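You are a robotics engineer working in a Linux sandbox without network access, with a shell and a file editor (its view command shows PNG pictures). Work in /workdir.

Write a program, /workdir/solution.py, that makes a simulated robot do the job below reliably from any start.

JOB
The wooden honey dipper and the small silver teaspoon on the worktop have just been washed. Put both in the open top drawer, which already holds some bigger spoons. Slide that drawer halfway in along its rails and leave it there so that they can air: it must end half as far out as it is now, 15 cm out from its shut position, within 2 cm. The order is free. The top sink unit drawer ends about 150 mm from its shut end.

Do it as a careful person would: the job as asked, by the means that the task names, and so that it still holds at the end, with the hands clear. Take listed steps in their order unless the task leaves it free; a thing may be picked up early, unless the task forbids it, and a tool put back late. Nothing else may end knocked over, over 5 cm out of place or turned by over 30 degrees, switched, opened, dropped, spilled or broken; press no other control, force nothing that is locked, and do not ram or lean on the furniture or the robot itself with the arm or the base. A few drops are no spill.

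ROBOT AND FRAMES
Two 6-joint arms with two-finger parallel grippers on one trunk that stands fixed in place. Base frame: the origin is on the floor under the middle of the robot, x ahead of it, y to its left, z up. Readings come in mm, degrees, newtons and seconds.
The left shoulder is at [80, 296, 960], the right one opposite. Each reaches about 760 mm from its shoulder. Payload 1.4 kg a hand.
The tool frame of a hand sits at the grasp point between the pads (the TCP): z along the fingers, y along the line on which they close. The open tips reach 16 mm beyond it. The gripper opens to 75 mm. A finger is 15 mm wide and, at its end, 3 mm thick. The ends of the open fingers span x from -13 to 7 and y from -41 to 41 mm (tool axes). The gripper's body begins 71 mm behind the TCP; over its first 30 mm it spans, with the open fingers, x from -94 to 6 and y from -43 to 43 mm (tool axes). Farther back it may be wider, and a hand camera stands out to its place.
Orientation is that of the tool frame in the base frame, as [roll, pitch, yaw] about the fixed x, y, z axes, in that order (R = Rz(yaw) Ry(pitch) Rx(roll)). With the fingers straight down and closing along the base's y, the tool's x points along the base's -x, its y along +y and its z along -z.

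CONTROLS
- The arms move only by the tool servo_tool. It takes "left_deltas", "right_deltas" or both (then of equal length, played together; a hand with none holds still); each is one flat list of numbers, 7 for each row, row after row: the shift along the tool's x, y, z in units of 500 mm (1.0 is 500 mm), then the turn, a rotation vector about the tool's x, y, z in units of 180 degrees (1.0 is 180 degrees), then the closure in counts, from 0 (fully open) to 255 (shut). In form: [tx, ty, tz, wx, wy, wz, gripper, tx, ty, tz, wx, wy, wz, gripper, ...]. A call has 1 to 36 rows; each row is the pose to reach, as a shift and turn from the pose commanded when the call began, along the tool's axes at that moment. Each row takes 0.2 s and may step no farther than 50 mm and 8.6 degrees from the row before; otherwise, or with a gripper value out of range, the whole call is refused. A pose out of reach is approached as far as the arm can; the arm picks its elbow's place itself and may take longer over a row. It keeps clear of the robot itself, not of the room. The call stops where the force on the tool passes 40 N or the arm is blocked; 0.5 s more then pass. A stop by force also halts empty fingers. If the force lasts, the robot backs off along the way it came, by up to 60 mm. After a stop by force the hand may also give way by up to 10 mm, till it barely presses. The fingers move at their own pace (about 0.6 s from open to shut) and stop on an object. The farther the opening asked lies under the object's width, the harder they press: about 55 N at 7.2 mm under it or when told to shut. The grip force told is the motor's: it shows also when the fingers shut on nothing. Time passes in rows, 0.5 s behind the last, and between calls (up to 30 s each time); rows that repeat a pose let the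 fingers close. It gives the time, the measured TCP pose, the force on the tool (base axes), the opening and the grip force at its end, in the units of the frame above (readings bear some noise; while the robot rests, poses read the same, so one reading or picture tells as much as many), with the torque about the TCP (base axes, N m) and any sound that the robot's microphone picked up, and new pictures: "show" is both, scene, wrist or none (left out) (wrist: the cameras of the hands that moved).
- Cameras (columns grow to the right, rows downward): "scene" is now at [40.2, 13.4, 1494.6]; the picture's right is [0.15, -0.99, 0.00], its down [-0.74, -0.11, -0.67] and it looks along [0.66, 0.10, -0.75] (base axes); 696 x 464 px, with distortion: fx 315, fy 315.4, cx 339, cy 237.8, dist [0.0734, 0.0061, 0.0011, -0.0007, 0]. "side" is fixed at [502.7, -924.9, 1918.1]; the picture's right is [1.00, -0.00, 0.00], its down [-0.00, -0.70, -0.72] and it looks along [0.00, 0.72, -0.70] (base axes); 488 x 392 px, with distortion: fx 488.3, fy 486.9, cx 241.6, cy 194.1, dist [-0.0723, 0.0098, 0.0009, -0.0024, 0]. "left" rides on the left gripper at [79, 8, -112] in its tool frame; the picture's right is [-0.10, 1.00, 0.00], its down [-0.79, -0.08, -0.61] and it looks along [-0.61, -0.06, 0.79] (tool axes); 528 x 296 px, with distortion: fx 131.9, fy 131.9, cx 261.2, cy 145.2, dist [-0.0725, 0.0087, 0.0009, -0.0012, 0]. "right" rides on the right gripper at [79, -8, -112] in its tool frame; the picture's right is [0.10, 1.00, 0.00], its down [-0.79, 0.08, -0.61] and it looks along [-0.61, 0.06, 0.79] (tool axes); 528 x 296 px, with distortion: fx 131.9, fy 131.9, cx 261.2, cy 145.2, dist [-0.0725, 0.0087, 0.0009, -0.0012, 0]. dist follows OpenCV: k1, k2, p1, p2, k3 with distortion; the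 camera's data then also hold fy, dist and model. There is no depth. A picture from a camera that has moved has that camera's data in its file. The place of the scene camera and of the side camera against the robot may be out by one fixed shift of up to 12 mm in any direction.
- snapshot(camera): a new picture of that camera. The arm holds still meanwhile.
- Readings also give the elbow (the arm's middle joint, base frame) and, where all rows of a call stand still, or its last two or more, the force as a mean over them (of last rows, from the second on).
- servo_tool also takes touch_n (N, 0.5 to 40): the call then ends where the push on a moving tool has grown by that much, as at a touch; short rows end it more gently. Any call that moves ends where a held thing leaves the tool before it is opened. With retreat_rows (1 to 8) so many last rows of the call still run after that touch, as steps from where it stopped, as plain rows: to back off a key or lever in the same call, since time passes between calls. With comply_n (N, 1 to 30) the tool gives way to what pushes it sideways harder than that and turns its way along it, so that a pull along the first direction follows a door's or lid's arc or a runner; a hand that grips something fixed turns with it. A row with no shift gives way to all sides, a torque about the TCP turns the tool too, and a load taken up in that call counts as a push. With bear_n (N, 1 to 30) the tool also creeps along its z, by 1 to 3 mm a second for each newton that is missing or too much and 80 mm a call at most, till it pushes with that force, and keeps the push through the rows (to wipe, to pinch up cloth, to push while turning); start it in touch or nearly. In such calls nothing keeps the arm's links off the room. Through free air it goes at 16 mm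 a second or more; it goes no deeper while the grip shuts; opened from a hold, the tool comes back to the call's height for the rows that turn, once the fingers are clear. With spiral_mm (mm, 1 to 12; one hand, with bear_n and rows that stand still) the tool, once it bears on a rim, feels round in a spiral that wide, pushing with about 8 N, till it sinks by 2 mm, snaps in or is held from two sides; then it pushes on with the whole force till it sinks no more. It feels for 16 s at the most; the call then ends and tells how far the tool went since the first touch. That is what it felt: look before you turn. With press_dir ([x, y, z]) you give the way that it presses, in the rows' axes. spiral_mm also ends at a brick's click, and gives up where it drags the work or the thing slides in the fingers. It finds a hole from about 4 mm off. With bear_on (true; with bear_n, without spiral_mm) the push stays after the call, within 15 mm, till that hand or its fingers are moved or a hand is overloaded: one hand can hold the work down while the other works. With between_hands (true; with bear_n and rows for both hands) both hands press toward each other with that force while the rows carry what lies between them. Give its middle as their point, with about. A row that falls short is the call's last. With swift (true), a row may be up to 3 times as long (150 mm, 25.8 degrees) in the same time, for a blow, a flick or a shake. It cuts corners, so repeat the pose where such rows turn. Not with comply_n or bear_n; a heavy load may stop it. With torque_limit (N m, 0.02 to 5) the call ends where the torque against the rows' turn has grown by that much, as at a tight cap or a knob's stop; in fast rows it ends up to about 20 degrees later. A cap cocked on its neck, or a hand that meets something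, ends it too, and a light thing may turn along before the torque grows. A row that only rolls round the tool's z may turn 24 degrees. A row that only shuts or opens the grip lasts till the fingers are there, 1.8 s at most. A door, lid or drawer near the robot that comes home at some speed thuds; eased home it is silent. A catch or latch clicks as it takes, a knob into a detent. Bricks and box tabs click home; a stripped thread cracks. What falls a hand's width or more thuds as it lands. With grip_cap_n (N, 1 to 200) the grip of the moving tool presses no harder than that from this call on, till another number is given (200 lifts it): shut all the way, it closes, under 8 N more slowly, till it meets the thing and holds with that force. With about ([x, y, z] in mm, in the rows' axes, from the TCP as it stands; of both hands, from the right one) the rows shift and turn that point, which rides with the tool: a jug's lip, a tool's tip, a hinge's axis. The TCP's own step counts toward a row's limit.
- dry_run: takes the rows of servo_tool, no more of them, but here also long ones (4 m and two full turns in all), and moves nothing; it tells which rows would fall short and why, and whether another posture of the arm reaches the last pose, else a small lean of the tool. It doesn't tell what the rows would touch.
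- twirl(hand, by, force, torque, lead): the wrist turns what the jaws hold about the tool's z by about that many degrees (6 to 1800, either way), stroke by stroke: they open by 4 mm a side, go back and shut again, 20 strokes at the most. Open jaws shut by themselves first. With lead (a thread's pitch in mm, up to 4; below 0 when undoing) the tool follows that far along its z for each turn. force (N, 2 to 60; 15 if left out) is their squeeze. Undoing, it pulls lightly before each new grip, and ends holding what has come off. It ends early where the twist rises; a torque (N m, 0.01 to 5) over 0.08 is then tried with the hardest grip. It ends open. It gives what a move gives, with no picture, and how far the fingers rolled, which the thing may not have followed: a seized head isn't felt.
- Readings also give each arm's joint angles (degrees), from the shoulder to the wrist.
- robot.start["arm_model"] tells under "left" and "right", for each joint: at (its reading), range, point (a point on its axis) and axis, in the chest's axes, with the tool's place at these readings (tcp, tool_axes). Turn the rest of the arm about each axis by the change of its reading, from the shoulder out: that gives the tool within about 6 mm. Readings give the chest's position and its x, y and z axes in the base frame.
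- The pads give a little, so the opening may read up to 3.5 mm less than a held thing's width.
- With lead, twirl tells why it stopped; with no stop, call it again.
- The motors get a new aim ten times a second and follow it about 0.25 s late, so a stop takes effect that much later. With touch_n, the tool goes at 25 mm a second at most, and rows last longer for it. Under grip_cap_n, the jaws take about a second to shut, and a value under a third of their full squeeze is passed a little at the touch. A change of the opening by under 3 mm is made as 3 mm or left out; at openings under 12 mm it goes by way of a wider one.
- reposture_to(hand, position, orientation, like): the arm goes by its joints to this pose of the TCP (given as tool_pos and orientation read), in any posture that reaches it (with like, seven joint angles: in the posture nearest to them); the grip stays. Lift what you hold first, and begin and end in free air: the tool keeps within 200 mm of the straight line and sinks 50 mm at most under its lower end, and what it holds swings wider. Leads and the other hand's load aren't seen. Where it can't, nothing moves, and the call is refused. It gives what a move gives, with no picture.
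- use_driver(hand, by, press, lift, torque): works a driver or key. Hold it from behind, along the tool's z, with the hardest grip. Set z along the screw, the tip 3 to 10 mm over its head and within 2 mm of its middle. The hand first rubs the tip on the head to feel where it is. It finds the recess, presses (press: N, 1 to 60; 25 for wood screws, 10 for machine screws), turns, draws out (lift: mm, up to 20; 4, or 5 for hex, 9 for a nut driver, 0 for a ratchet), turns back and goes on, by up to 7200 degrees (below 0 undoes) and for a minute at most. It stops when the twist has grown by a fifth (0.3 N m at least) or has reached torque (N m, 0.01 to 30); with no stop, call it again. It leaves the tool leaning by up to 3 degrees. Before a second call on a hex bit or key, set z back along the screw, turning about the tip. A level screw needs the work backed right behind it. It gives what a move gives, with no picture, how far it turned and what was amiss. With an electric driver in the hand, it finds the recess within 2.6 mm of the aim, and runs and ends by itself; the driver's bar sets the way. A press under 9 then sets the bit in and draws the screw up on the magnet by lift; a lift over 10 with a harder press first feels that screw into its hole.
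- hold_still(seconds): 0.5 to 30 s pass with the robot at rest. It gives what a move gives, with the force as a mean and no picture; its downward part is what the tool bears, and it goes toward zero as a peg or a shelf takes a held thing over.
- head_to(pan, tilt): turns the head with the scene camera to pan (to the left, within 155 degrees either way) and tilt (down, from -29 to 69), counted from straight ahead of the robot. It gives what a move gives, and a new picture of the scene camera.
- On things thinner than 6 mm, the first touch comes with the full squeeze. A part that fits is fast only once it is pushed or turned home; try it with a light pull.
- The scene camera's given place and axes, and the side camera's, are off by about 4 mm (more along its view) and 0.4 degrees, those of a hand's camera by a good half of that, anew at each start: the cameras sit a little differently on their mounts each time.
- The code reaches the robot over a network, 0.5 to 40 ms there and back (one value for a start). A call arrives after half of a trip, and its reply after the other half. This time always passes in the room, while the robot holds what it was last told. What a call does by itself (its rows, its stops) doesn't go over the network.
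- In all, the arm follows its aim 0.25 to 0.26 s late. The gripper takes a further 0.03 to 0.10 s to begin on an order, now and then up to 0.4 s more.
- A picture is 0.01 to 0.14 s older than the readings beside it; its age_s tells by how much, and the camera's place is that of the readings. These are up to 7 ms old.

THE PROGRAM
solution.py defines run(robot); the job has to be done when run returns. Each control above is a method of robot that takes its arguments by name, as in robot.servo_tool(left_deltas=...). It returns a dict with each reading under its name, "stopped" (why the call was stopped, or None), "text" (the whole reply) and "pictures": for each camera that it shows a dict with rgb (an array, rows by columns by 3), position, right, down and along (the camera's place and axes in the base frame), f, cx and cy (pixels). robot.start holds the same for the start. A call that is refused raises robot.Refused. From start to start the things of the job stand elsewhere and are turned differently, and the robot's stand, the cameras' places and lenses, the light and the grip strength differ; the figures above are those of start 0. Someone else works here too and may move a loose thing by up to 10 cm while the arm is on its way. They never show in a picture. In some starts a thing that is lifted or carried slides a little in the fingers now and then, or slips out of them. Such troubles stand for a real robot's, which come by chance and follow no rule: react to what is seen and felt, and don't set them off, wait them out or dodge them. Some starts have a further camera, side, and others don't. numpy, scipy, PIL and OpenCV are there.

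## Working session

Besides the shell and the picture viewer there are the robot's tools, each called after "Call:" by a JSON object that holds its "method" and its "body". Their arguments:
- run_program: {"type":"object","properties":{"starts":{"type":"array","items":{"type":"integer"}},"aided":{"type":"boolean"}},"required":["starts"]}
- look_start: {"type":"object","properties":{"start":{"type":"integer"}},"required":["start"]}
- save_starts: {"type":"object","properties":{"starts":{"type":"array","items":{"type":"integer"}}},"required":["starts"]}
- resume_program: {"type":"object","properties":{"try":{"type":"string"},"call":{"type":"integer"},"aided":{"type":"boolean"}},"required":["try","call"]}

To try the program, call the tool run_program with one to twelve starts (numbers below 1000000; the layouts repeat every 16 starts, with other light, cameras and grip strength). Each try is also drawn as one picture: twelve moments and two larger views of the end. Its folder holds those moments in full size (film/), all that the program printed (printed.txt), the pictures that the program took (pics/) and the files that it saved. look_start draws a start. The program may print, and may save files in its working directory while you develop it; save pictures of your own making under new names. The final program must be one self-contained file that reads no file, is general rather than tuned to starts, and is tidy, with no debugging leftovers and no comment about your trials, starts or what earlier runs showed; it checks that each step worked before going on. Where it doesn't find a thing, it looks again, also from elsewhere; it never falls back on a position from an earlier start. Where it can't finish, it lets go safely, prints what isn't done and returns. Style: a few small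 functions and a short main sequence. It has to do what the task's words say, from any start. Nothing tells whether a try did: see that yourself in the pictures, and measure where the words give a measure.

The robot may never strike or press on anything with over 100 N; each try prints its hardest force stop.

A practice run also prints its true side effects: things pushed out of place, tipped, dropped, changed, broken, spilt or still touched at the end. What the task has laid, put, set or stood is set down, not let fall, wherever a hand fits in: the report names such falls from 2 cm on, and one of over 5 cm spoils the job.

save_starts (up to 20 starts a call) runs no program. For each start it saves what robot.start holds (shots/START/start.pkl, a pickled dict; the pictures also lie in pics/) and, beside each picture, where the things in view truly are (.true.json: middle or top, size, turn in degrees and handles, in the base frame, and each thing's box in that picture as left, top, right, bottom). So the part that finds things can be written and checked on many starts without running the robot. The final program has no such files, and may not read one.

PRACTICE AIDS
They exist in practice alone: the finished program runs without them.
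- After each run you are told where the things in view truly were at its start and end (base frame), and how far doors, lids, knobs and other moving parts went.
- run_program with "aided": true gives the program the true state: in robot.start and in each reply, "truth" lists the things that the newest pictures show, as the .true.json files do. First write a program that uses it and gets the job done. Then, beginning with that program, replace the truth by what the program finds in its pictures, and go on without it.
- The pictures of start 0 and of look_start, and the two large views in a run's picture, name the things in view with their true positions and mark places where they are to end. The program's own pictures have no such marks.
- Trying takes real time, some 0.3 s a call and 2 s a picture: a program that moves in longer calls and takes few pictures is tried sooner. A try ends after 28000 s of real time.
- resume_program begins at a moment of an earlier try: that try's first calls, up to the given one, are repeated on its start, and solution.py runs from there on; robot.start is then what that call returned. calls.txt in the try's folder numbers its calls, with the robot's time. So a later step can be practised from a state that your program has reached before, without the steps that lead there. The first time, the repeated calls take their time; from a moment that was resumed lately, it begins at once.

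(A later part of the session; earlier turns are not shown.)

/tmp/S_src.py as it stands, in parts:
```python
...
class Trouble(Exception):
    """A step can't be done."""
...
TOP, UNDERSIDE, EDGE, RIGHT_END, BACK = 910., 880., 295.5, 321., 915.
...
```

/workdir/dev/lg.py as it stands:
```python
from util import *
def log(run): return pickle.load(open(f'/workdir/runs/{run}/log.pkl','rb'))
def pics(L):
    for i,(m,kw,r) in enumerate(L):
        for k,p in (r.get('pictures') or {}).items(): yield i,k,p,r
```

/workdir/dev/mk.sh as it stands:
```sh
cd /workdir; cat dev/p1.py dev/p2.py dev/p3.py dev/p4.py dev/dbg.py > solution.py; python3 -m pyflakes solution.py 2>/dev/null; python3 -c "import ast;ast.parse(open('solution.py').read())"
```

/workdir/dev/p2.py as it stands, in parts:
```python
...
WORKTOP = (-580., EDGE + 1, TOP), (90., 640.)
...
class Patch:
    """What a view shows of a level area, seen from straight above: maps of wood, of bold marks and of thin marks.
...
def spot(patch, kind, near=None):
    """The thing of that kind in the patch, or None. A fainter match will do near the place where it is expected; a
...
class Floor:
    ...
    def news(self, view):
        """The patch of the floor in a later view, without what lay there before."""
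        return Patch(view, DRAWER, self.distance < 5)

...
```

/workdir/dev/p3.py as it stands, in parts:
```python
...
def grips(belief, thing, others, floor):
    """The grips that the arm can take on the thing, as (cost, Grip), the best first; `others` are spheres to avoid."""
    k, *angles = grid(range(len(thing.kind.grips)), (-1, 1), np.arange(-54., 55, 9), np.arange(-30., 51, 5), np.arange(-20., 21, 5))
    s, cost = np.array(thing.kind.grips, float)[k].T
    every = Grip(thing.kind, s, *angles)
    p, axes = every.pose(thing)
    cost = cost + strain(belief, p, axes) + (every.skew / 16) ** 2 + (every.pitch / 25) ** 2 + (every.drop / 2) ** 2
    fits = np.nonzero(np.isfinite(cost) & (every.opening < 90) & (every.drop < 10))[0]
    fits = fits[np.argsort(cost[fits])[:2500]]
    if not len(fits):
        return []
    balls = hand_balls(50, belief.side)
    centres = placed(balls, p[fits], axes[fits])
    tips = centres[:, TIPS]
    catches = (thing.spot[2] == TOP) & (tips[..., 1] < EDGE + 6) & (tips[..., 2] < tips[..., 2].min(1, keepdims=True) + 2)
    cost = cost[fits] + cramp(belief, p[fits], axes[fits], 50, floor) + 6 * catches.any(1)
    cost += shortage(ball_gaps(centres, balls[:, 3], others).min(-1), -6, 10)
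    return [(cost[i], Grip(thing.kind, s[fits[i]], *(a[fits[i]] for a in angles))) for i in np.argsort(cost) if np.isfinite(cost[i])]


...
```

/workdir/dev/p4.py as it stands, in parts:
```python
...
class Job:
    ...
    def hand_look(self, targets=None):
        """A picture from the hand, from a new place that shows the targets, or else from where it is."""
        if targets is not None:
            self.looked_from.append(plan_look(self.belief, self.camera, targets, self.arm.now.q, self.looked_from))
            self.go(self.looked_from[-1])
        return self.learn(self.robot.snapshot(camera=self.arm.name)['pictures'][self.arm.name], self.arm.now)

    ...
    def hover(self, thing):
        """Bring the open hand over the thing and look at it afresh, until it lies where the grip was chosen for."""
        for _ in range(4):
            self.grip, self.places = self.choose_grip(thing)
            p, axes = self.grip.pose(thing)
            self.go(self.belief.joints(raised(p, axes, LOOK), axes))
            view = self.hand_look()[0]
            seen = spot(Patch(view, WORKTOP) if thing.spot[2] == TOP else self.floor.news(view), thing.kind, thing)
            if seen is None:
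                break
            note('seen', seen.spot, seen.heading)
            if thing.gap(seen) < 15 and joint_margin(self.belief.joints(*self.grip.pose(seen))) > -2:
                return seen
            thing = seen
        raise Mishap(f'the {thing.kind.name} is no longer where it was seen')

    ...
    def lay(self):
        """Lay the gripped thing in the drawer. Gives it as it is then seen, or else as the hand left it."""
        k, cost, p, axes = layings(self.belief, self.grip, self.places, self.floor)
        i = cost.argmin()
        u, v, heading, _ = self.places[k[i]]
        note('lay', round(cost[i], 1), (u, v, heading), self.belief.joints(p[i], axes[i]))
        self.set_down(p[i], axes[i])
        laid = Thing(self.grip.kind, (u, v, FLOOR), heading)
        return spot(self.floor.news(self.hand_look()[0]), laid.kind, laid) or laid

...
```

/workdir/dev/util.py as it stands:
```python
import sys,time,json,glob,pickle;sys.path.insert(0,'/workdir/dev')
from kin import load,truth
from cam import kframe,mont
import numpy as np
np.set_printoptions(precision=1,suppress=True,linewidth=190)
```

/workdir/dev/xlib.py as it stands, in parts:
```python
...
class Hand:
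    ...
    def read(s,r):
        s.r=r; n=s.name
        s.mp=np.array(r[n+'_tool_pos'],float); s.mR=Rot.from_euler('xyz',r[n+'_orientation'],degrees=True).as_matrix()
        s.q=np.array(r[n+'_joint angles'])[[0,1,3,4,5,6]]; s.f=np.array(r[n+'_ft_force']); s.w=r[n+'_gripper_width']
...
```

Call:
{"method": "run_program", "body": {"starts": [11,13], "aided": true}}

```text
start 11: the program ran to its end; ended at 174 s after 76 calls; force stops 0; side effects: teaspoon was dropped, not set down; picture: runs/013_start11/film.png
truly, at the start (base frame, mm): honey dipper middle [241.0, 533.0, 922.0], turned 62.0 degrees; top sink unit drawer inside top [479.0, 491.0, 768.0], turned 0.0 degrees; teaspoon middle [126.0, 632.0, 917.0], turned 106.0 degrees; top sink unit drawer middle [479.0, 425.0, 787.0], slid to 300.0 (shut 0.0, open 475.0); spoon middle [280.0, 380.0, 776.0], turned 93.0 degrees; spoon middle [340.0, 390.0, 776.0], turned 88.0 degrees; spray bottle middle [195.0, 978.0, 1045.0], turned 0.0 degrees
truly, at the end (base frame, mm): honey dipper middle [516.0, 496.0, 779.0], turned 74.0 degrees; top sink unit drawer inside top [479.0, 638.0, 768.0], turned 0.0 degrees; teaspoon middle [405.0, 502.0, 775.0], turned 90.0 degrees; top sink unit drawer middle [479.0, 571.0, 787.0], slid to 153.2 (shut 0.0, open 475.0); tap spout middle [-250.0, 950.0, 1182.0], turned to 0.0 degrees (shut 0.0, open 60.0)
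truly, parts that move: top sink unit drawer slides from 0 (shut) to 475 (open) mm: 300 at the start, 153.2 to 300 on the way, 153.2 at the end; spray bottle trigger turns from 0 (shut) to 20 (open) degrees: -0 at the start, -0 to -0 on the way, -0 at the end; tap spout turns from 0 (shut) to 60 (open) degrees: 0 at the start, 0 to 0 on the way, 0 at the end; second sink unit drawer slides from 0 (shut) to 475 (open) mm: 0 at the start, 0 to 0 on the way, 0 at the end
The drawer stands 153 mm out.

start 13: the program ran to its end; ended at 178 s after 80 calls; force stops 0; side effects: none; picture: runs/013_start13/film.png
truly, at the start (base frame, mm): honey dipper middle [350.0, 562.0, 922.0], turned -122.0 degrees; top sink unit drawer inside top [479.0, 491.0, 768.0], turned 0.0 degrees; teaspoon middle [69.0, 593.0, 917.0], turned 64.0 degrees; top sink unit drawer middle [479.0, 425.0, 787.0], slid to 300.0 (shut 0.0, open 475.0); spoon middle [280.0, 380.0, 776.0], turned 93.0 degrees; spoon middle [340.0, 390.0, 776.0], turned 88.0 degrees
truly, at the end (base frame, mm): honey dipper middle [441.0, 499.0, 779.0], turned -92.0 degrees; teaspoon middle [516.0, 503.0, 775.0], turned 73.0 degrees; top sink unit drawer middle [479.0, 575.0, 787.0], slid to 149.6 (shut 0.0, open 475.0); tap spout middle [-250.0, 950.0, 1182.0], turned to 0.0 degrees (shut 0.0, open 60.0)
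truly, parts that move: top sink unit drawer slides from 0 (shut) to 475 (open) mm: 300 at the start, 149.6 to 300.1 on the way, 149.6 at the end; tap spout turns from 0 (shut) to 60 (open) degrees: 0 at the start, 0 to 0 on the way, 0 at the end; second sink unit drawer slides from 0 (shut) to 475 (open) mm: 0 at the start, 0 to 0 on the way, 0 at the end; spray bottle trigger turns from 0 (shut) to 20 (open) degrees: -0 at the start, -0 to -0 on the way, -0 at the end
The drawer stands 150 mm out.
```

```bash
cd /workdir && python3 dev/sum.py '013_*'
```

```text
013_start11: hW1.08 tW1.05
  [11] hon (-236,353,63) c0 s10 k0 p5 r0 hW1.17 >(-234,356,63) z2/-14 w6.3 w6.3 !![21] a pose is out of the reach of the left arm lay c0 (36,170,75) w6.0 z3/-5 w6.0 hD0.94
  [30] tea (-353,450,107) c0 s-5 k0 p5 r0 fit0.44 tW1.08 >(-353,455,107) z5/-10 w5.7 w5.4 !![42] dropped on purpose tW0.34 tD0.67
  [45] tea (-80,175,97) c0 s-5 k-9 p-5 r0 tD0.92 >(-80,176,98) z0/-10 w6.0 w5.7 lay c0 (-72,170,90) w5.7 z2/-2 w5.7 tD0.52 hW0.07 tW0.33
  push 106 147 147
013_start13: hW1.21 tW1.08
  [11] hon (-128,381,238) c2 s10 k0 p30 r0 hW1.25 >(-126,384,239) z2/-13 w6.4 w6.4 !![23] dropped on purpose hW0.10 hD0.91
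  [26] hon (-34,147,245) c0 s10 k0 p-10 r0 hD0.99 >(-40,132,246)
  [28] hon (-40,132,246) c0 s10 k0 p-10 r0 hD0.99 >(-39,131,246) z-1/-9 w6.4 w6.4 lay c0 (-36,170,270) w6.4 z-1/-6 w6.4 hD1.18
  [47] tea (-408,410,62) c0 s-5 k0 p0 r0 tW0.93 >(-410,414,63) z6/-12 w5.6 w5.6 !![57] a pose is out of the reach of the left arm lay c0 (36,170,75) w5.6 z-1/-6 w5.6 tD0.52 hW0.00 tW0.42
  push 99 146 150 150
```

```bash
cd /workdir/dev && cat > /tmp/w.py <<'E'
from lg import *
for run,ii in (('013_start13',(22,23,24)),('013_start11',(41,42,43)),('011_start3',(22,23,56,57)),('011_start8',(24,25,58,59))):
    L=log(run)
    for i in ii:
        m,kw,r=L[i]; print(run,i,m,r.get('left_tool_pos'),r.get('left_gripper_width'),[l for l in r['text'].split('\n') if 'heard' in l],[(t['name'],t['centre']) for t in r.get('truth') or [] if t['name'] in('teaspoon','honey dipper')])
for d in sorted(glob.glob('/workdir/runs/0{08,09,10}_*')+glob.glob('/workdir/runs/00[789]_*')+glob.glob('/workdir/runs/010_*')):
    L=log(d.split('/')[-1]); h=[(i,l) for i,(m,kw,r) in enumerate(L) for l in r['text'].split('\n') if 'heard' in l]
    if h: print(d[14:],h)
E
PYTHONPATH=.:$PYTHONPATH python3 /tmp/w.py
```

```text
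013_start13 22 servo_tool [375.0, 341.0, 1007.6] 6.4 [] [('honey dipper', [384.0, 349.0, 995.0]), ('teaspoon', [69.0, 593.0, 917.0])]
013_start13 23 servo_tool [374.5, 341.5, 1008.6] 39.6 ['heard: thud'] [('honey dipper', [438.0, 311.0, 779.0]), ('teaspoon', [69.0, 593.0, 917.0])]
013_start13 24 servo_tool [-264.9, 573.7, 1056.8] 39.6 [] [('honey dipper', [438.0, 311.0, 779.0]), ('teaspoon', [69.0, 593.0, 917.0])]
013_start11 41 servo_tool [406.7, 358.7, 997.0] 5.4 [] [('honey dipper', [516.0, 349.0, 779.0]), ('teaspoon', [405.0, 366.0, 987.0])]
013_start11 42 servo_tool [406.8, 358.5, 997.0] 39.6 ['heard: thud'] [('honey dipper', [516.0, 349.0, 779.0]), ('teaspoon', [398.0, 361.0, 775.0])]
013_start11 43 servo_tool [-262.2, 576.6, 1056.7] 39.6 [] [('honey dipper', [516.0, 349.0, 779.0]), ('teaspoon', [398.0, 361.0, 775.0])]
011_start3 22 servo_tool [565.7, -61.7, 910.9] 6.3 [] [('honey dipper', [562.0, -54.0, 892.0]), ('teaspoon', [460.0, 305.0, 917.0])]
011_start3 23 servo_tool [566.0, -61.8, 911.5] 40.3 ['heard: thud'] [('honey dipper', [525.0, -18.0, 779.0]), ('teaspoon', [460.0, 305.0, 917.0])]
011_start3 56 servo_tool [534.6, -22.4, 898.9] 5.2 [] [('honey dipper', [536.0, -66.0, 776.0]), ('teaspoon', [540.0, -12.0, 880.0])]
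011_start3 57 servo_tool [535.6, -22.2, 899.9] 40.1 ['heard: thud'] [('honey dipper', [536.0, -66.0, 776.0]), ('teaspoon', [539.0, -11.0, 775.0])]
011_start8 24 servo_tool [420.1, 355.0, 894.6] 6.2 [] [('honey dipper', [424.0, 368.0, 887.0]), ('teaspoon', [94.0, 687.0, 917.0])]
011_start8 25 servo_tool [420.1, 355.2, 894.5] 40.3 ['heard: thud'] [('honey dipper', [435.0, 384.0, 775.0]), ('teaspoon', [94.0, 687.0, 917.0])]
011_start8 58 servo_tool [524.3, 353.8, 894.5] 5.9 [] [('honey dipper', [429.0, 337.0, 774.0]), ('teaspoon', [525.0, 353.0, 886.0])]
011_start8 59 servo_tool [524.3, 354.6, 894.9] 39.8 ['heard: thud'] [('honey dipper', [429.0, 337.0, 774.0]), ('teaspoon', [525.0, 353.0, 775.0])]
```

```bash
cd /workdir/dev && python3 - <<'E'
s=open('p3.py').read()
s=s.replace("catches = (thing.spot[2] == TOP) & (tips[..., 1] < EDGE + 6)","catches = (tips[..., 1] < EDGE + 6)")
open('p3.py','w').write(s)
s=open('p4.py').read()
s=s.replace("view = self.hand_look()[0]\n            seen = spot(Patch(view, WORKTOP) if thing.spot[2] == TOP else self.floor.news(view), thing.kind, thing)","seen = spot(Patch(self.hand_look()[0], WORKTOP), thing.kind, thing)")
s=s.replace("""        i = cost.argmin()
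        u, v, heading, _ = self.places[k[i]]
""","""        i = cost.argmin()
        if np.isinf(cost[i]):
            raise Trouble(f'the drawer has no place for the {self.grip.kind.name}')
        u, v, heading, _ = self.places[k[i]]
        self.places[np.linalg.norm(self.places[:, :2] - (u, v), axis=1) < 30, 3] += 10  # another try goes elsewhere
""")
open('p4.py','w').write(s)
E
sh mk.sh
```

```text
(no output)
```

Call:
{"method": "run_program", "body": {"starts": [32,33,34,37,38,39,41,49,50,55,57,71], "aided": true}}

```text
start 32: the program ran to its end; ended at 132 s after 63 calls; force stops 0; side effects: none; picture: runs/014_start32/film.png
truly, at the start (base frame, mm): honey dipper middle [616.0, 77.0, 922.0], turned 139.0 degrees; top sink unit drawer inside top [756.0, -62.0, 768.0], turned -45.0 degrees; teaspoon middle [511.0, 252.0, 917.0], turned 95.0 degrees; top sink unit drawer middle [709.0, -109.0, 787.0], slid to 300.0 (shut 0.0, open 475.0); spoon middle [537.0, 0.0, 776.0], turned 48.0 degrees; spoon middle [587.0, -35.0, 776.0], turned 43.0 degrees
truly, at the end (base frame, mm): honey dipper middle [748.0, 15.0, 779.0], turned -179.0 degrees; top sink unit drawer inside top [862.0, 43.0, 768.0], turned -45.0 degrees; teaspoon middle [696.0, -39.0, 775.0], turned 167.0 degrees; top sink unit drawer middle [815.0, -4.0, 787.0], slid to 151.2 (shut 0.0, open 475.0); tap spout middle [566.0, 778.0, 1182.0], turned to 0.0 degrees (shut 0.0, open 60.0); washing-up liquid middle [839.0, 542.0, 1019.0], turned -45.0 degrees; cap of the washing-up liquid middle [839.0, 542.0, 1126.0], turned -45.0 degrees; tap lever middle [663.0, 791.0, 982.0], turned to 0.0 degrees (shut 0.0, open 40.0); spray bottle trigger middle [870.0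, 455.0, 1135.0], turned to -0.0 degrees (shut 0.0, open 20.0); spray bottle middle [896.0, 430.0, 1045.0], turned -45.0 degrees
truly, parts that move: top sink unit drawer slides from 0 (shut) to 475 (open) mm: 300 at the start, 151.2 to 300 on the way, 151.2 at the end; second sink unit drawer slides from 0 (shut) to 475 (open) mm: 0 at the start, 0 to 0 on the way, 0 at the end; spray bottle trigger turns from 0 (shut) to 20 (open) degrees: -0 at the start, -0 to -0 on the way, -0 at the end; tap spout turns from 0 (shut) to 60 (open) degrees: 0 at the start, 0 to 0 on the way, 0 at the end; tap lever turns from 0 (shut) to 40 (open) degrees: 0 at the start, 0 to 0 on the way, 0 at the end
The drawer stands 151 mm out.

start 33: the program ran to its end; ended at 165 s after 76 calls; force stops 0; side effects: none; picture: runs/014_start33/film.png
truly, at the start (base frame, mm): honey dipper middle [641.0, 187.0, 922.0], turned 115.0 degrees; top sink unit drawer inside top [756.0, -62.0, 768.0], turned -45.0 degrees; teaspoon middle [598.0, 334.0, 917.0], turned 139.0 degrees; top sink unit drawer middle [709.0, -109.0, 787.0], slid to 300.0 (shut 0.0, open 475.0); spoon middle [537.0, 0.0, 776.0], turned 48.0 degrees; spoon middle [587.0, -35.0, 776.0], turned 43.0 degrees
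truly, at the end (base frame, mm): honey dipper middle [740.0, 5.0, 779.0], turned 178.0 degrees; teaspoon middle [634.0, 52.0, 775.0], turned 48.0 degrees; top sink unit drawer middle [814.0, -4.0, 787.0], slid to 151.4 (shut 0.0, open 475.0); tap spout middle [566.0, 778.0, 1182.0], turned to 0.0 degrees (shut 0.0, open 60.0); tap lever middle [663.0, 791.0, 982.0], turned to 0.0 degrees (shut 0.0, open 40.0); washing-up liquid middle [837.0, 602.0, 1019.0], turned -45.0 degrees; cap of the washing-up liquid middle [837.0, 602.0, 1126.0], turned -45.0 degrees; spray bottle trigger middle [868.0, 515.0, 1135.0], turned to -0.0 degrees (shut 0.0, open 20.0); spray bottle middle [894.0, 489.0, 1045.0], turned -45.0 degrees
truly, parts that move: top sink unit drawer slides from 0 (shut) to 475 (open) mm: 300 at the start, 151.4 to 300 on the way, 151.4 at the end; spray bottle trigger turns from 0 (shut) to 20 (open) degrees: -0 at the start, -0 to -0 on the way, -0 at the end; second sink unit drawer slides from 0 (shut) to 475 (open) mm: 0 at the start, 0 to 0 on the way, 0 at the end; tap lever turns from 0 (shut) to 40 (open) degrees: 0 at the start, 0 to 0 on the way, 0 at the end; tap spout turns from 0 (shut) to 60 (open) degrees: 0 at the start, 0 to 0 on the way, 0 at the end
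The drawer stands 151 mm out.

start 34: the program ran to its end; ended at 155 s after 73 calls; force stops 0; side effects: none; picture: runs/014_start34/film.png
truly, at the start (base frame, mm): honey dipper middle [662.0, 105.0, 922.0], turned 123.0 degrees; top sink unit drawer inside top [756.0, -62.0, 768.0], turned -45.0 degrees; teaspoon middle [626.0, 262.0, 917.0], turned -23.0 degrees; top sink unit drawer middle [709.0, -109.0, 787.0], slid to 300.0 (shut 0.0, open 475.0); spoon middle [537.0, 0.0, 776.0], turned 48.0 degrees; spoon middle [587.0, -35.0, 776.0], turned 43.0 degrees
truly, at the end (base frame, mm): honey dipper middle [707.0, -20.0, 779.0], turned 94.0 degrees; teaspoon middle [772.0, -29.0, 775.0], turned -72.0 degrees; top sink unit drawer middle [814.0, -4.0, 787.0], slid to 151.8 (shut 0.0, open 475.0); tap spout middle [566.0, 778.0, 1182.0], turned to 0.0 degrees (shut 0.0, open 60.0); tap lever middle [663.0, 791.0, 982.0], turned to 0.0 degrees (shut 0.0, open 40.0); washing-up liquid middle [837.0, 603.0, 1019.0], turned -45.0 degrees; cap of the washing-up liquid middle [837.0, 603.0, 1126.0], turned -45.0 degrees; spray bottle trigger middle [868.0, 516.0, 1135.0], turned to -0.0 degrees (shut 0.0, open 20.0); spray bottle middle [893.0, 490.0, 1045.0], turned -45.0 degrees
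truly, parts that move: top sink unit drawer slides from 0 (shut) to 475 (open) mm: 300 at the start, 151.8 to 300 on the way, 151.8 at the end; second sink unit drawer slides from 0 (shut) to 475 (open) mm: 0 at the start, 0 to 0 on the way, 0 at the end; spray bottle trigger turns from 0 (shut) to 20 (open) degrees: -0 at the start, -0 to -0 on the way, -0 at the end; tap spout turns from 0 (shut) to 60 (open) degrees: 0 at the start, 0 to 0 on the way, 0 at the end; tap lever turns from 0 (shut) to 40 (open) degrees: 0 at the start, 0 to 0 on the way, 0 at the end
The drawer stands 151 mm out.

start 37: the program ran to its end; ended at 129 s after 62 calls; force stops 0; side effects: none; picture: runs/014_start37/film.png
truly, at the start (base frame, mm): honey dipper middle [576.0, 185.0, 922.0], turned -155.0 degrees; top sink unit drawer inside top [756.0, -62.0, 768.0], turned -45.0 degrees; teaspoon middle [677.0, 319.0, 917.0], turned -174.0 degrees; top sink unit drawer middle [709.0, -109.0, 787.0], slid to 300.0 (shut 0.0, open 475.0); spoon middle [537.0, 0.0, 776.0], turned 48.0 degrees; spoon middle [587.0, -35.0, 776.0], turned 43.0 degrees
truly, at the end (base frame, mm): honey dipper middle [694.0, -33.0, 779.0], turned 87.0 degrees; teaspoon middle [749.0, -2.0, 775.0], turned 104.0 degrees; top sink unit drawer middle [814.0, -4.0, 787.0], slid to 151.3 (shut 0.0, open 475.0); tap spout middle [566.0, 778.0, 1182.0], turned to 0.0 degrees (shut 0.0, open 60.0); tap lever middle [663.0, 791.0, 982.0], turned to 0.0 degrees (shut 0.0, open 40.0)
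truly, parts that move: top sink unit drawer slides from 0 (shut) to 475 (open) mm: 300 at the start, 151.3 to 300 on the way, 151.3 at the end; second sink unit drawer slides from 0 (shut) to 475 (open) mm: 0 at the start, 0 to 0 on the way, 0 at the end; spray bottle trigger turns from 0 (shut) to 20 (open) degrees: -0 at the start, -0 to -0 on the way, -0 at the end; tap spout turns from 0 (shut) to 60 (open) degrees: 0 at the start, 0 to 0 on the way, 0 at the end; tap lever turns from 0 (shut) to 40 (open) degrees: 0 at the start, 0 to 0 on the way, 0 at the end
The drawer stands 151 mm out.

start 38: the program ran to its end; ended at 166 s after 75 calls; force stops 0; side effects: none; picture: runs/014_start38/film.png
truly, at the start (base frame, mm): honey dipper middle [618.0, 130.0, 922.0], turned 20.0 degrees; top sink unit drawer inside top [756.0, -62.0, 768.0], turned -45.0 degrees; teaspoon middle [576.0, 325.0, 917.0], turned -94.0 degrees; top sink unit drawer middle [709.0, -109.0, 787.0], slid to 300.0 (shut 0.0, open 475.0); spoon middle [537.0, 0.0, 776.0], turned 48.0 degrees; spoon middle [587.0, -35.0, 776.0], turned 43.0 degrees
truly, at the end (base frame, mm): honey dipper middle [725.0, 1.0, 776.0], turned -88.0 degrees; teaspoon middle [689.0, -27.0, 775.0], turned 92.0 degrees; top sink unit drawer middle [814.0, -4.0, 787.0], slid to 151.7 (shut 0.0, open 475.0); tap spout middle [566.0, 778.0, 1182.0], turned to 0.0 degrees (shut 0.0, open 60.0); tap lever middle [663.0, 791.0, 982.0], turned to 0.0 degrees (shut 0.0, open 40.0); washing-up liquid middle [842.0, 598.0, 1019.0], turned -45.0 degrees; cap of the washing-up liquid middle [842.0, 598.0, 1126.0], turned -45.0 degrees; spray bottle trigger middle [873.0, 510.0, 1135.0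], turned to -0.0 degrees (shut 0.0, open 20.0); spray bottle middle [899.0, 484.0, 1045.0], turned -45.0 degrees
truly, parts that move: top sink unit drawer slides from 0 (shut) to 475 (open) mm: 300 at the start, 151.7 to 300 on the way, 151.7 at the end; second sink unit drawer slides from 0 (shut) to 475 (open) mm: 0 at the start, 0 to 0 on the way, 0 at the end; spray bottle trigger turns from 0 (shut) to 20 (open) degrees: -0 at the start, -0 to -0 on the way, -0 at the end; tap spout turns from 0 (shut) to 60 (open) degrees: 0 at the start, 0 to 0 on the way, 0 at the end; tap lever turns from 0 (shut) to 40 (open) degrees: 0 at the start, 0 to 0 on the way, 0 at the end
The drawer stands 152 mm out.

start 39: the program ran to its end; ended at 141 s after 64 calls; force stops 0; side effects: none; picture: runs/014_start39/film.png
truly, at the start (base frame, mm): honey dipper middle [701.0, 132.0, 922.0], turned -142.0 degrees; top sink unit drawer inside top [756.0, -62.0, 768.0], turned -45.0 degrees; teaspoon middle [559.0, 237.0, 917.0], turned -32.0 degrees; top sink unit drawer middle [709.0, -109.0, 787.0], slid to 300.0 (shut 0.0, open 475.0); spoon middle [537.0, 0.0, 776.0], turned 48.0 degrees; spoon middle [587.0, -35.0, 776.0], turned 43.0 degrees
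truly, at the end (base frame, mm): honey dipper middle [720.0, -21.0, 779.0], turned 95.0 degrees; teaspoon middle [700.0, -36.0, 775.0], turned -88.0 degrees; top sink unit drawer middle [814.0, -4.0, 787.0], slid to 152.0 (shut 0.0, open 475.0); tap spout middle [566.0, 778.0, 1182.0], turned to 0.0 degrees (shut 0.0, open 60.0); tap lever middle [663.0, 791.0, 982.0], turned to 0.0 degrees (shut 0.0, open 40.0); washing-up liquid middle [895.0, 544.0, 1019.0], turned -45.0 degrees
truly, parts that move: top sink unit drawer slides from 0 (shut) to 475 (open) mm: 300 at the start, 152 to 300 on the way, 152 at the end; second sink unit drawer slides from 0 (shut) to 475 (open) mm: 0 at the start, 0 to 0 on the way, 0 at the end; tap spout turns from 0 (shut) to 60 (open) degrees: 0 at the start, 0 to 0 on the way, 0 at the end; tap lever turns from 0 (shut) to 40 (open) degrees: 0 at the start, 0 to 0 on the way, 0 at the end
The drawer stands 152 mm out.

start 41: the program ran to its end; ended at 135 s after 61 calls; force stops 0; side effects: none; picture: runs/014_start41/film.png
truly, at the start (base frame, mm): honey dipper middle [703.0, 204.0, 922.0], turned -139.0 degrees; top sink unit drawer inside top [756.0, -62.0, 768.0], turned -45.0 degrees; teaspoon middle [501.0, 243.0, 917.0], turned 139.0 degrees; top sink unit drawer middle [709.0, -109.0, 787.0], slid to 300.0 (shut 0.0, open 475.0); spoon middle [537.0, 0.0, 776.0], turned 48.0 degrees; spoon middle [587.0, -35.0, 776.0], turned 43.0 degrees
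truly, at the end (base frame, mm): honey dipper middle [712.0, -21.0, 779.0], turned 99.0 degrees; teaspoon middle [648.0, 67.0, 775.0], turned 42.0 degrees; top sink unit drawer middle [814.0, -4.0, 787.0], slid to 152.3 (shut 0.0, open 475.0); tap spout middle [566.0, 778.0, 1182.0], turned to 0.0 degrees (shut 0.0, open 60.0); tap lever middle [663.0, 791.0, 982.0], turned to 0.0 degrees (shut 0.0, open 40.0)
truly, parts that move: top sink unit drawer slides from 0 (shut) to 475 (open) mm: 300 at the start, 152.3 to 300 on the way, 152.3 at the end; spray bottle trigger turns from 0 (shut) to 20 (open) degrees: -0 at the start, -0 to -0 on the way, -0 at the end; second sink unit drawer slides from 0 (shut) to 475 (open) mm: 0 at the start, 0 to 0 on the way, 0 at the end; tap spout turns from 0 (shut) to 60 (open) degrees: 0 at the start, 0 to 0 on the way, 0 at the end; tap lever turns from 0 (shut) to 40 (open) degrees: 0 at the start, 0 to 0 on the way, 0 at the end
The drawer stands 151 mm out.

start 49: the program ran to its end; ended at 139 s after 63 calls; force stops 0; side effects: none; picture: runs/014_start49/film.png
truly, at the start (base frame, mm): honey dipper middle [641.0, 187.0, 922.0], turned 115.0 degrees; top sink unit drawer inside top [756.0, -62.0, 768.0], turned -45.0 degrees; teaspoon middle [598.0, 334.0, 917.0], turned 139.0 degrees; top sink unit drawer middle [709.0, -109.0, 787.0], slid to 300.0 (shut 0.0, open 475.0); spoon middle [537.0, 0.0, 776.0], turned 48.0 degrees; spoon middle [587.0, -35.0, 776.0], turned 43.0 degrees
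truly, at the end (base frame, mm): honey dipper middle [752.0, 13.0, 779.0], turned -180.0 degrees; top sink unit drawer inside top [862.0, 43.0, 768.0], turned -45.0 degrees; teaspoon middle [679.0, -53.0, 775.0], turned 152.0 degrees; top sink unit drawer middle [815.0, -4.0, 787.0], slid to 151.2 (shut 0.0, open 475.0); tap spout middle [566.0, 778.0, 1182.0], turned to 0.0 degrees (shut 0.0, open 60.0); tap lever middle [663.0, 791.0, 982.0], turned to 0.0 degrees (shut 0.0, open 40.0); washing-up liquid middle [837.0, 602.0, 1019.0], turned -45.0 degrees; cap of the washing-up liquid middle [837.0, 602.0, 1126.0], turned -45.0 degrees; spray bottle trigger middle [868.0, 515.0, 1135.0], turned to -0.0 degrees (shut 0.0, open 20.0); spray bottle middle [894.0, 489.0, 1045.0], turned -45.0 degrees
truly, parts that move: top sink unit drawer slides from 0 (shut) to 475 (open) mm: 300 at the start, 151.2 to 300 on the way, 151.2 at the end; spray bottle trigger turns from 0 (shut) to 20 (open) degrees: -0 at the start, -0 to -0 on the way, -0 at the end; second sink unit drawer slides from 0 (shut) to 475 (open) mm: 0 at the start, 0 to 0 on the way, 0 at the end; tap lever turns from 0 (shut) to 40 (open) degrees: 0 at the start, 0 to 0 on the way, 0 at the end; tap spout turns from 0 (shut) to 60 (open) degrees: 0 at the start, 0 to 0 on the way, 0 at the end
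The drawer stands 151 mm out.

start 50: the program ran to its end; ended at 137 s after 62 calls; force stops 0; side effects: none; picture: runs/014_start50/film.png
truly, at the start (base frame, mm): honey dipper middle [662.0, 105.0, 922.0], turned 123.0 degrees; top sink unit drawer inside top [756.0, -62.0, 768.0], turned -45.0 degrees; teaspoon middle [626.0, 262.0, 917.0], turned -23.0 degrees; top sink unit drawer middle [709.0, -109.0, 787.0], slid to 300.0 (shut 0.0, open 475.0); spoon middle [537.0, 0.0, 776.0], turned 48.0 degrees; spoon middle [587.0, -35.0, 776.0], turned 43.0 degrees
truly, at the end (base frame, mm): honey dipper middle [711.0, -17.0, 779.0], turned 94.0 degrees; teaspoon middle [761.0, -41.0, 775.0], turned -90.0 degrees; top sink unit drawer middle [815.0, -4.0, 787.0], slid to 151.0 (shut 0.0, open 475.0); tap spout middle [566.0, 778.0, 1182.0], turned to 0.0 degrees (shut 0.0, open 60.0); tap lever middle [663.0, 791.0, 982.0], turned to 0.0 degrees (shut 0.0, open 40.0); washing-up liquid middle [837.0, 603.0, 1019.0], turned -45.0 degrees; cap of the washing-up liquid middle [837.0, 603.0, 1126.0], turned -45.0 degrees; spray bottle trigger middle [868.0, 516.0, 1135.0], turned to -0.0 degrees (shut 0.0, open 20.0); spray bottle middle [893.0, 490.0, 1045.0], turned -45.0 degrees
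truly, parts that move: top sink unit drawer slides from 0 (shut) to 475 (open) mm: 300 at the start, 151 to 300 on the way, 151 at the end; second sink unit drawer slides from 0 (shut) to 475 (open) mm: 0 at the start, 0 to 0 on the way, 0 at the end; spray bottle trigger turns from 0 (shut) to 20 (open) degrees: -0 at the start, -0 to -0 on the way, -0 at the end; tap spout turns from 0 (shut) to 60 (open) degrees: 0 at the start, 0 to 0 on the way, 0 at the end; tap lever turns from 0 (shut) to 40 (open) degrees: 0 at the start, 0 to 0 on the way, 0 at the end
The drawer stands 151 mm out.

start 55: the program ran to its end; ended at 146 s after 66 calls; force stops 0; side effects: none; picture: runs/014_start55/film.png
truly, at the start (base frame, mm): honey dipper middle [701.0, 132.0, 922.0], turned -142.0 degrees; top sink unit drawer inside top [756.0, -62.0, 768.0], turned -45.0 degrees; teaspoon middle [559.0, 237.0, 917.0], turned -32.0 degrees; top sink unit drawer middle [709.0, -109.0, 787.0], slid to 300.0 (shut 0.0, open 475.0); spoon middle [537.0, 0.0, 776.0], turned 48.0 degrees; spoon middle [587.0, -35.0, 776.0], turned 43.0 degrees
truly, at the end (base frame, mm): honey dipper middle [749.0, 79.0, 922.0], turned -100.0 degrees; top sink unit drawer inside top [862.0, 44.0, 768.0], turned -45.0 degrees; teaspoon middle [732.0, -12.0, 775.0], turned -89.0 degrees; top sink unit drawer middle [815.0, -3.0, 787.0], slid to 149.9 (shut 0.0, open 475.0); tap spout middle [566.0, 778.0, 1182.0], turned to 0.0 degrees (shut 0.0, open 60.0); tap lever middle [663.0, 791.0, 982.0], turned to 0.0 degrees (shut 0.0, open 40.0); washing-up liquid middle [895.0, 544.0, 1019.0], turned -45.0 degrees
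truly, parts that move: top sink unit drawer slides from 0 (shut) to 475 (open) mm: 300 at the start, 149.9 to 300 on the way, 149.9 at the end; second sink unit drawer slides from 0 (shut) to 475 (open) mm: 0 at the start, 0 to 0 on the way, 0 at the end; tap spout turns from 0 (shut) to 60 (open) degrees: 0 at the start, 0 to 0 on the way, 0 at the end; tap lever turns from 0 (shut) to 40 (open) degrees: 0 at the start, 0 to 0 on the way, 0 at the end
Not done: the honey dipper is out of reach
Not done: the honey dipper is out of reach
The drawer stands 150 mm out.

start 57: the program ran to its end; ended at 166 s after 77 calls; force stops 0; side effects: none; picture: runs/014_start57/film.png
truly, at the start (base frame, mm): honey dipper middle [703.0, 204.0, 922.0], turned -139.0 degrees; top sink unit drawer inside top [756.0, -62.0, 768.0], turned -45.0 degrees; teaspoon middle [501.0, 243.0, 917.0], turned 139.0 degrees; top sink unit drawer middle [709.0, -109.0, 787.0], slid to 300.0 (shut 0.0, open 475.0); spoon middle [537.0, 0.0, 776.0], turned 48.0 degrees; spoon middle [587.0, -35.0, 776.0], turned 43.0 degrees
truly, at the end (base frame, mm): honey dipper middle [753.0, 17.0, 773.0], turned 172.0 degrees; top sink unit drawer inside top [861.0, 43.0, 768.0], turned -45.0 degrees; teaspoon middle [694.0, -42.0, 775.0], turned 169.0 degrees; top sink unit drawer middle [814.0, -4.0, 787.0], slid to 151.6 (shut 0.0, open 475.0); tap spout middle [566.0, 778.0, 1182.0], turned to 0.0 degrees (shut 0.0, open 60.0); tap lever middle [663.0, 791.0, 982.0], turned to 0.0 degrees (shut 0.0, open 40.0)
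truly, parts that move: top sink unit drawer slides from 0 (shut) to 475 (open) mm: 300 at the start, 151.6 to 300 on the way, 151.6 at the end; spray bottle trigger turns from 0 (shut) to 20 (open) degrees: -0 at the start, -0 to -0 on the way, -0 at the end; second sink unit drawer slides from 0 (shut) to 475 (open) mm: 0 at the start, 0 to 0 on the way, 0 at the end; tap spout turns from 0 (shut) to 60 (open) degrees: 0 at the start, 0 to 0 on the way, 0 at the end; tap lever turns from 0 (shut) to 40 (open) degrees: 0 at the start, 0 to 0 on the way, 0 at the end
The drawer stands 152 mm out.

start 71: the program ran to its end; ended at 131 s after 62 calls; force stops 0; side effects: none; picture: runs/014_start71/film.png
truly, at the start (base frame, mm): honey dipper middle [701.0, 132.0, 922.0], turned -142.0 degrees; top sink unit drawer inside top [756.0, -62.0, 768.0], turned -45.0 degrees; teaspoon middle [559.0, 237.0, 917.0], turned -32.0 degrees; top sink unit drawer middle [709.0, -109.0, 787.0], slid to 300.0 (shut 0.0, open 475.0); spoon middle [537.0, 0.0, 776.0], turned 48.0 degrees; spoon middle [587.0, -35.0, 776.0], turned 43.0 degrees
truly, at the end (base frame, mm): honey dipper middle [752.0, 17.0, 779.0], turned 174.0 degrees; top sink unit drawer inside top [861.0, 43.0, 768.0], turned -45.0 degrees; teaspoon middle [727.0, -42.0, 775.0], turned -14.0 degrees; top sink unit drawer middle [814.0, -4.0, 787.0], slid to 151.5 (shut 0.0, open 475.0); tap spout middle [566.0, 778.0, 1182.0], turned to 0.0 degrees (shut 0.0, open 60.0); tap lever middle [663.0, 791.0, 982.0], turned to 0.0 degrees (shut 0.0, open 40.0); washing-up liquid middle [895.0, 544.0, 1019.0], turned -45.0 degrees
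truly, parts that move: top sink unit drawer slides from 0 (shut) to 475 (open) mm: 300 at the start, 151.5 to 300 on the way, 151.5 at the end; second sink unit drawer slides from 0 (shut) to 475 (open) mm: 0 at the start, 0 to 0 on the way, 0 at the end; tap spout turns from 0 (shut) to 60 (open) degrees: 0 at the start, 0 to 0 on the way, 0 at the end; tap lever turns from 0 (shut) to 40 (open) degrees: 0 at the start, 0 to 0 on the way, 0 at the end
The drawer stands 151 mm out.
```

```bash
cd /workdir; python3 dev/sum.py '014_*' | grep -E "^0|!!|SHORT|TRACE|fit|\) *$" | cut -c1-260
```

```text
014_start32: hW1.07 tW0.99
014_start33: hW1.16 tW0.85
  [29] tea (-390,477,186) c23 s-5 k0 p40 r0 tW0.84 >(-393,474,185) z-2/-11 w0.0 !![39] the teaspoon is not in the hand tW0.88
014_start34: hW1.10 tW0.91
  [28] tea (-326,445,22) c24 s-5 k0 p40 r0 tW0.87 >(-325,445,20) z5/-14 w0.0 !![37] the teaspoon is not in the hand tW0.77
014_start37: hW1.04 tW0.94
014_start38: hW1.00 tW0.68
  [28] tea (-400,452,310) c24 s-5 k-18 p40 r-5 fit0.0 tW0.88 >(-402,452,310) z4/-11 w2.2 w2.2 lay c19 (-72,150,135) !![41] (row 9 the held thing left the tool tW0.86
  [45] tea (-232,422,285) c31 s8 k-27 p50 r-10 fit0.45 tW0.80 >(-231,419,285) z5/-9 w4.9 w4.9 lay c18 (-72,130,135) w4.8 z3/-3 w4.8 tD0.74 hW0.00 tW0.36
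014_start39: hW1.15 tW0.87
  [28] tea (-353,378,14) c19 s-20 k0 p35 r0 tW0.72 >(-289,346,9)
014_start41: hW1.05 tW1.03
  [11] hon (-226,458,266) c29 s10 k-45 p45 r0 hW0.96 >(-222,459,265) z5/-11 w6.4 w6.4 lay c16 (-60,150,135) w6.4 z8/-7 w6.4 fit0.46 hD1.18
014_start49: hW1.03 tW0.91
014_start50: hW1.17 tW0.90
014_start55: hW0.98 tW0.97
  [11] hon (-177,407,263) c34 s10 k-18 p50 r-15 hW0.31 !![13] the honey dipper is no longer where it was seen hW0.90 !![15] the honey dipper is out of reach
  [16] tea (-353,378,13) c8 s-5 k0 p35 r0 tW0.95 >(-356,378,11) z-4/-10 w5.9 !![28] (row 6 the held thing left the tool tW0.97
  [32] tea (-376,374,13) c8 s-5 k0 p35 r0 tW0.94 >(-377,374,11) z-2/-9 w5.9 w5.9 lay c6 (-60,170,315) w5.9 z3/-7 w5.9 tD0.52 hW0.89 tW0.29 !![54] the honey dipper is out of reach
014_start57: hW1.00 tW0.99
  [11] hon (-225,459,266) c33 s10 k-27 p50 r0 hW0.90 >(-227,454,265) z0/-12 w6.2 !![22] (row 7 the held thing left the tool hW1.06
014_start71: hW1.10 tW0.75
```

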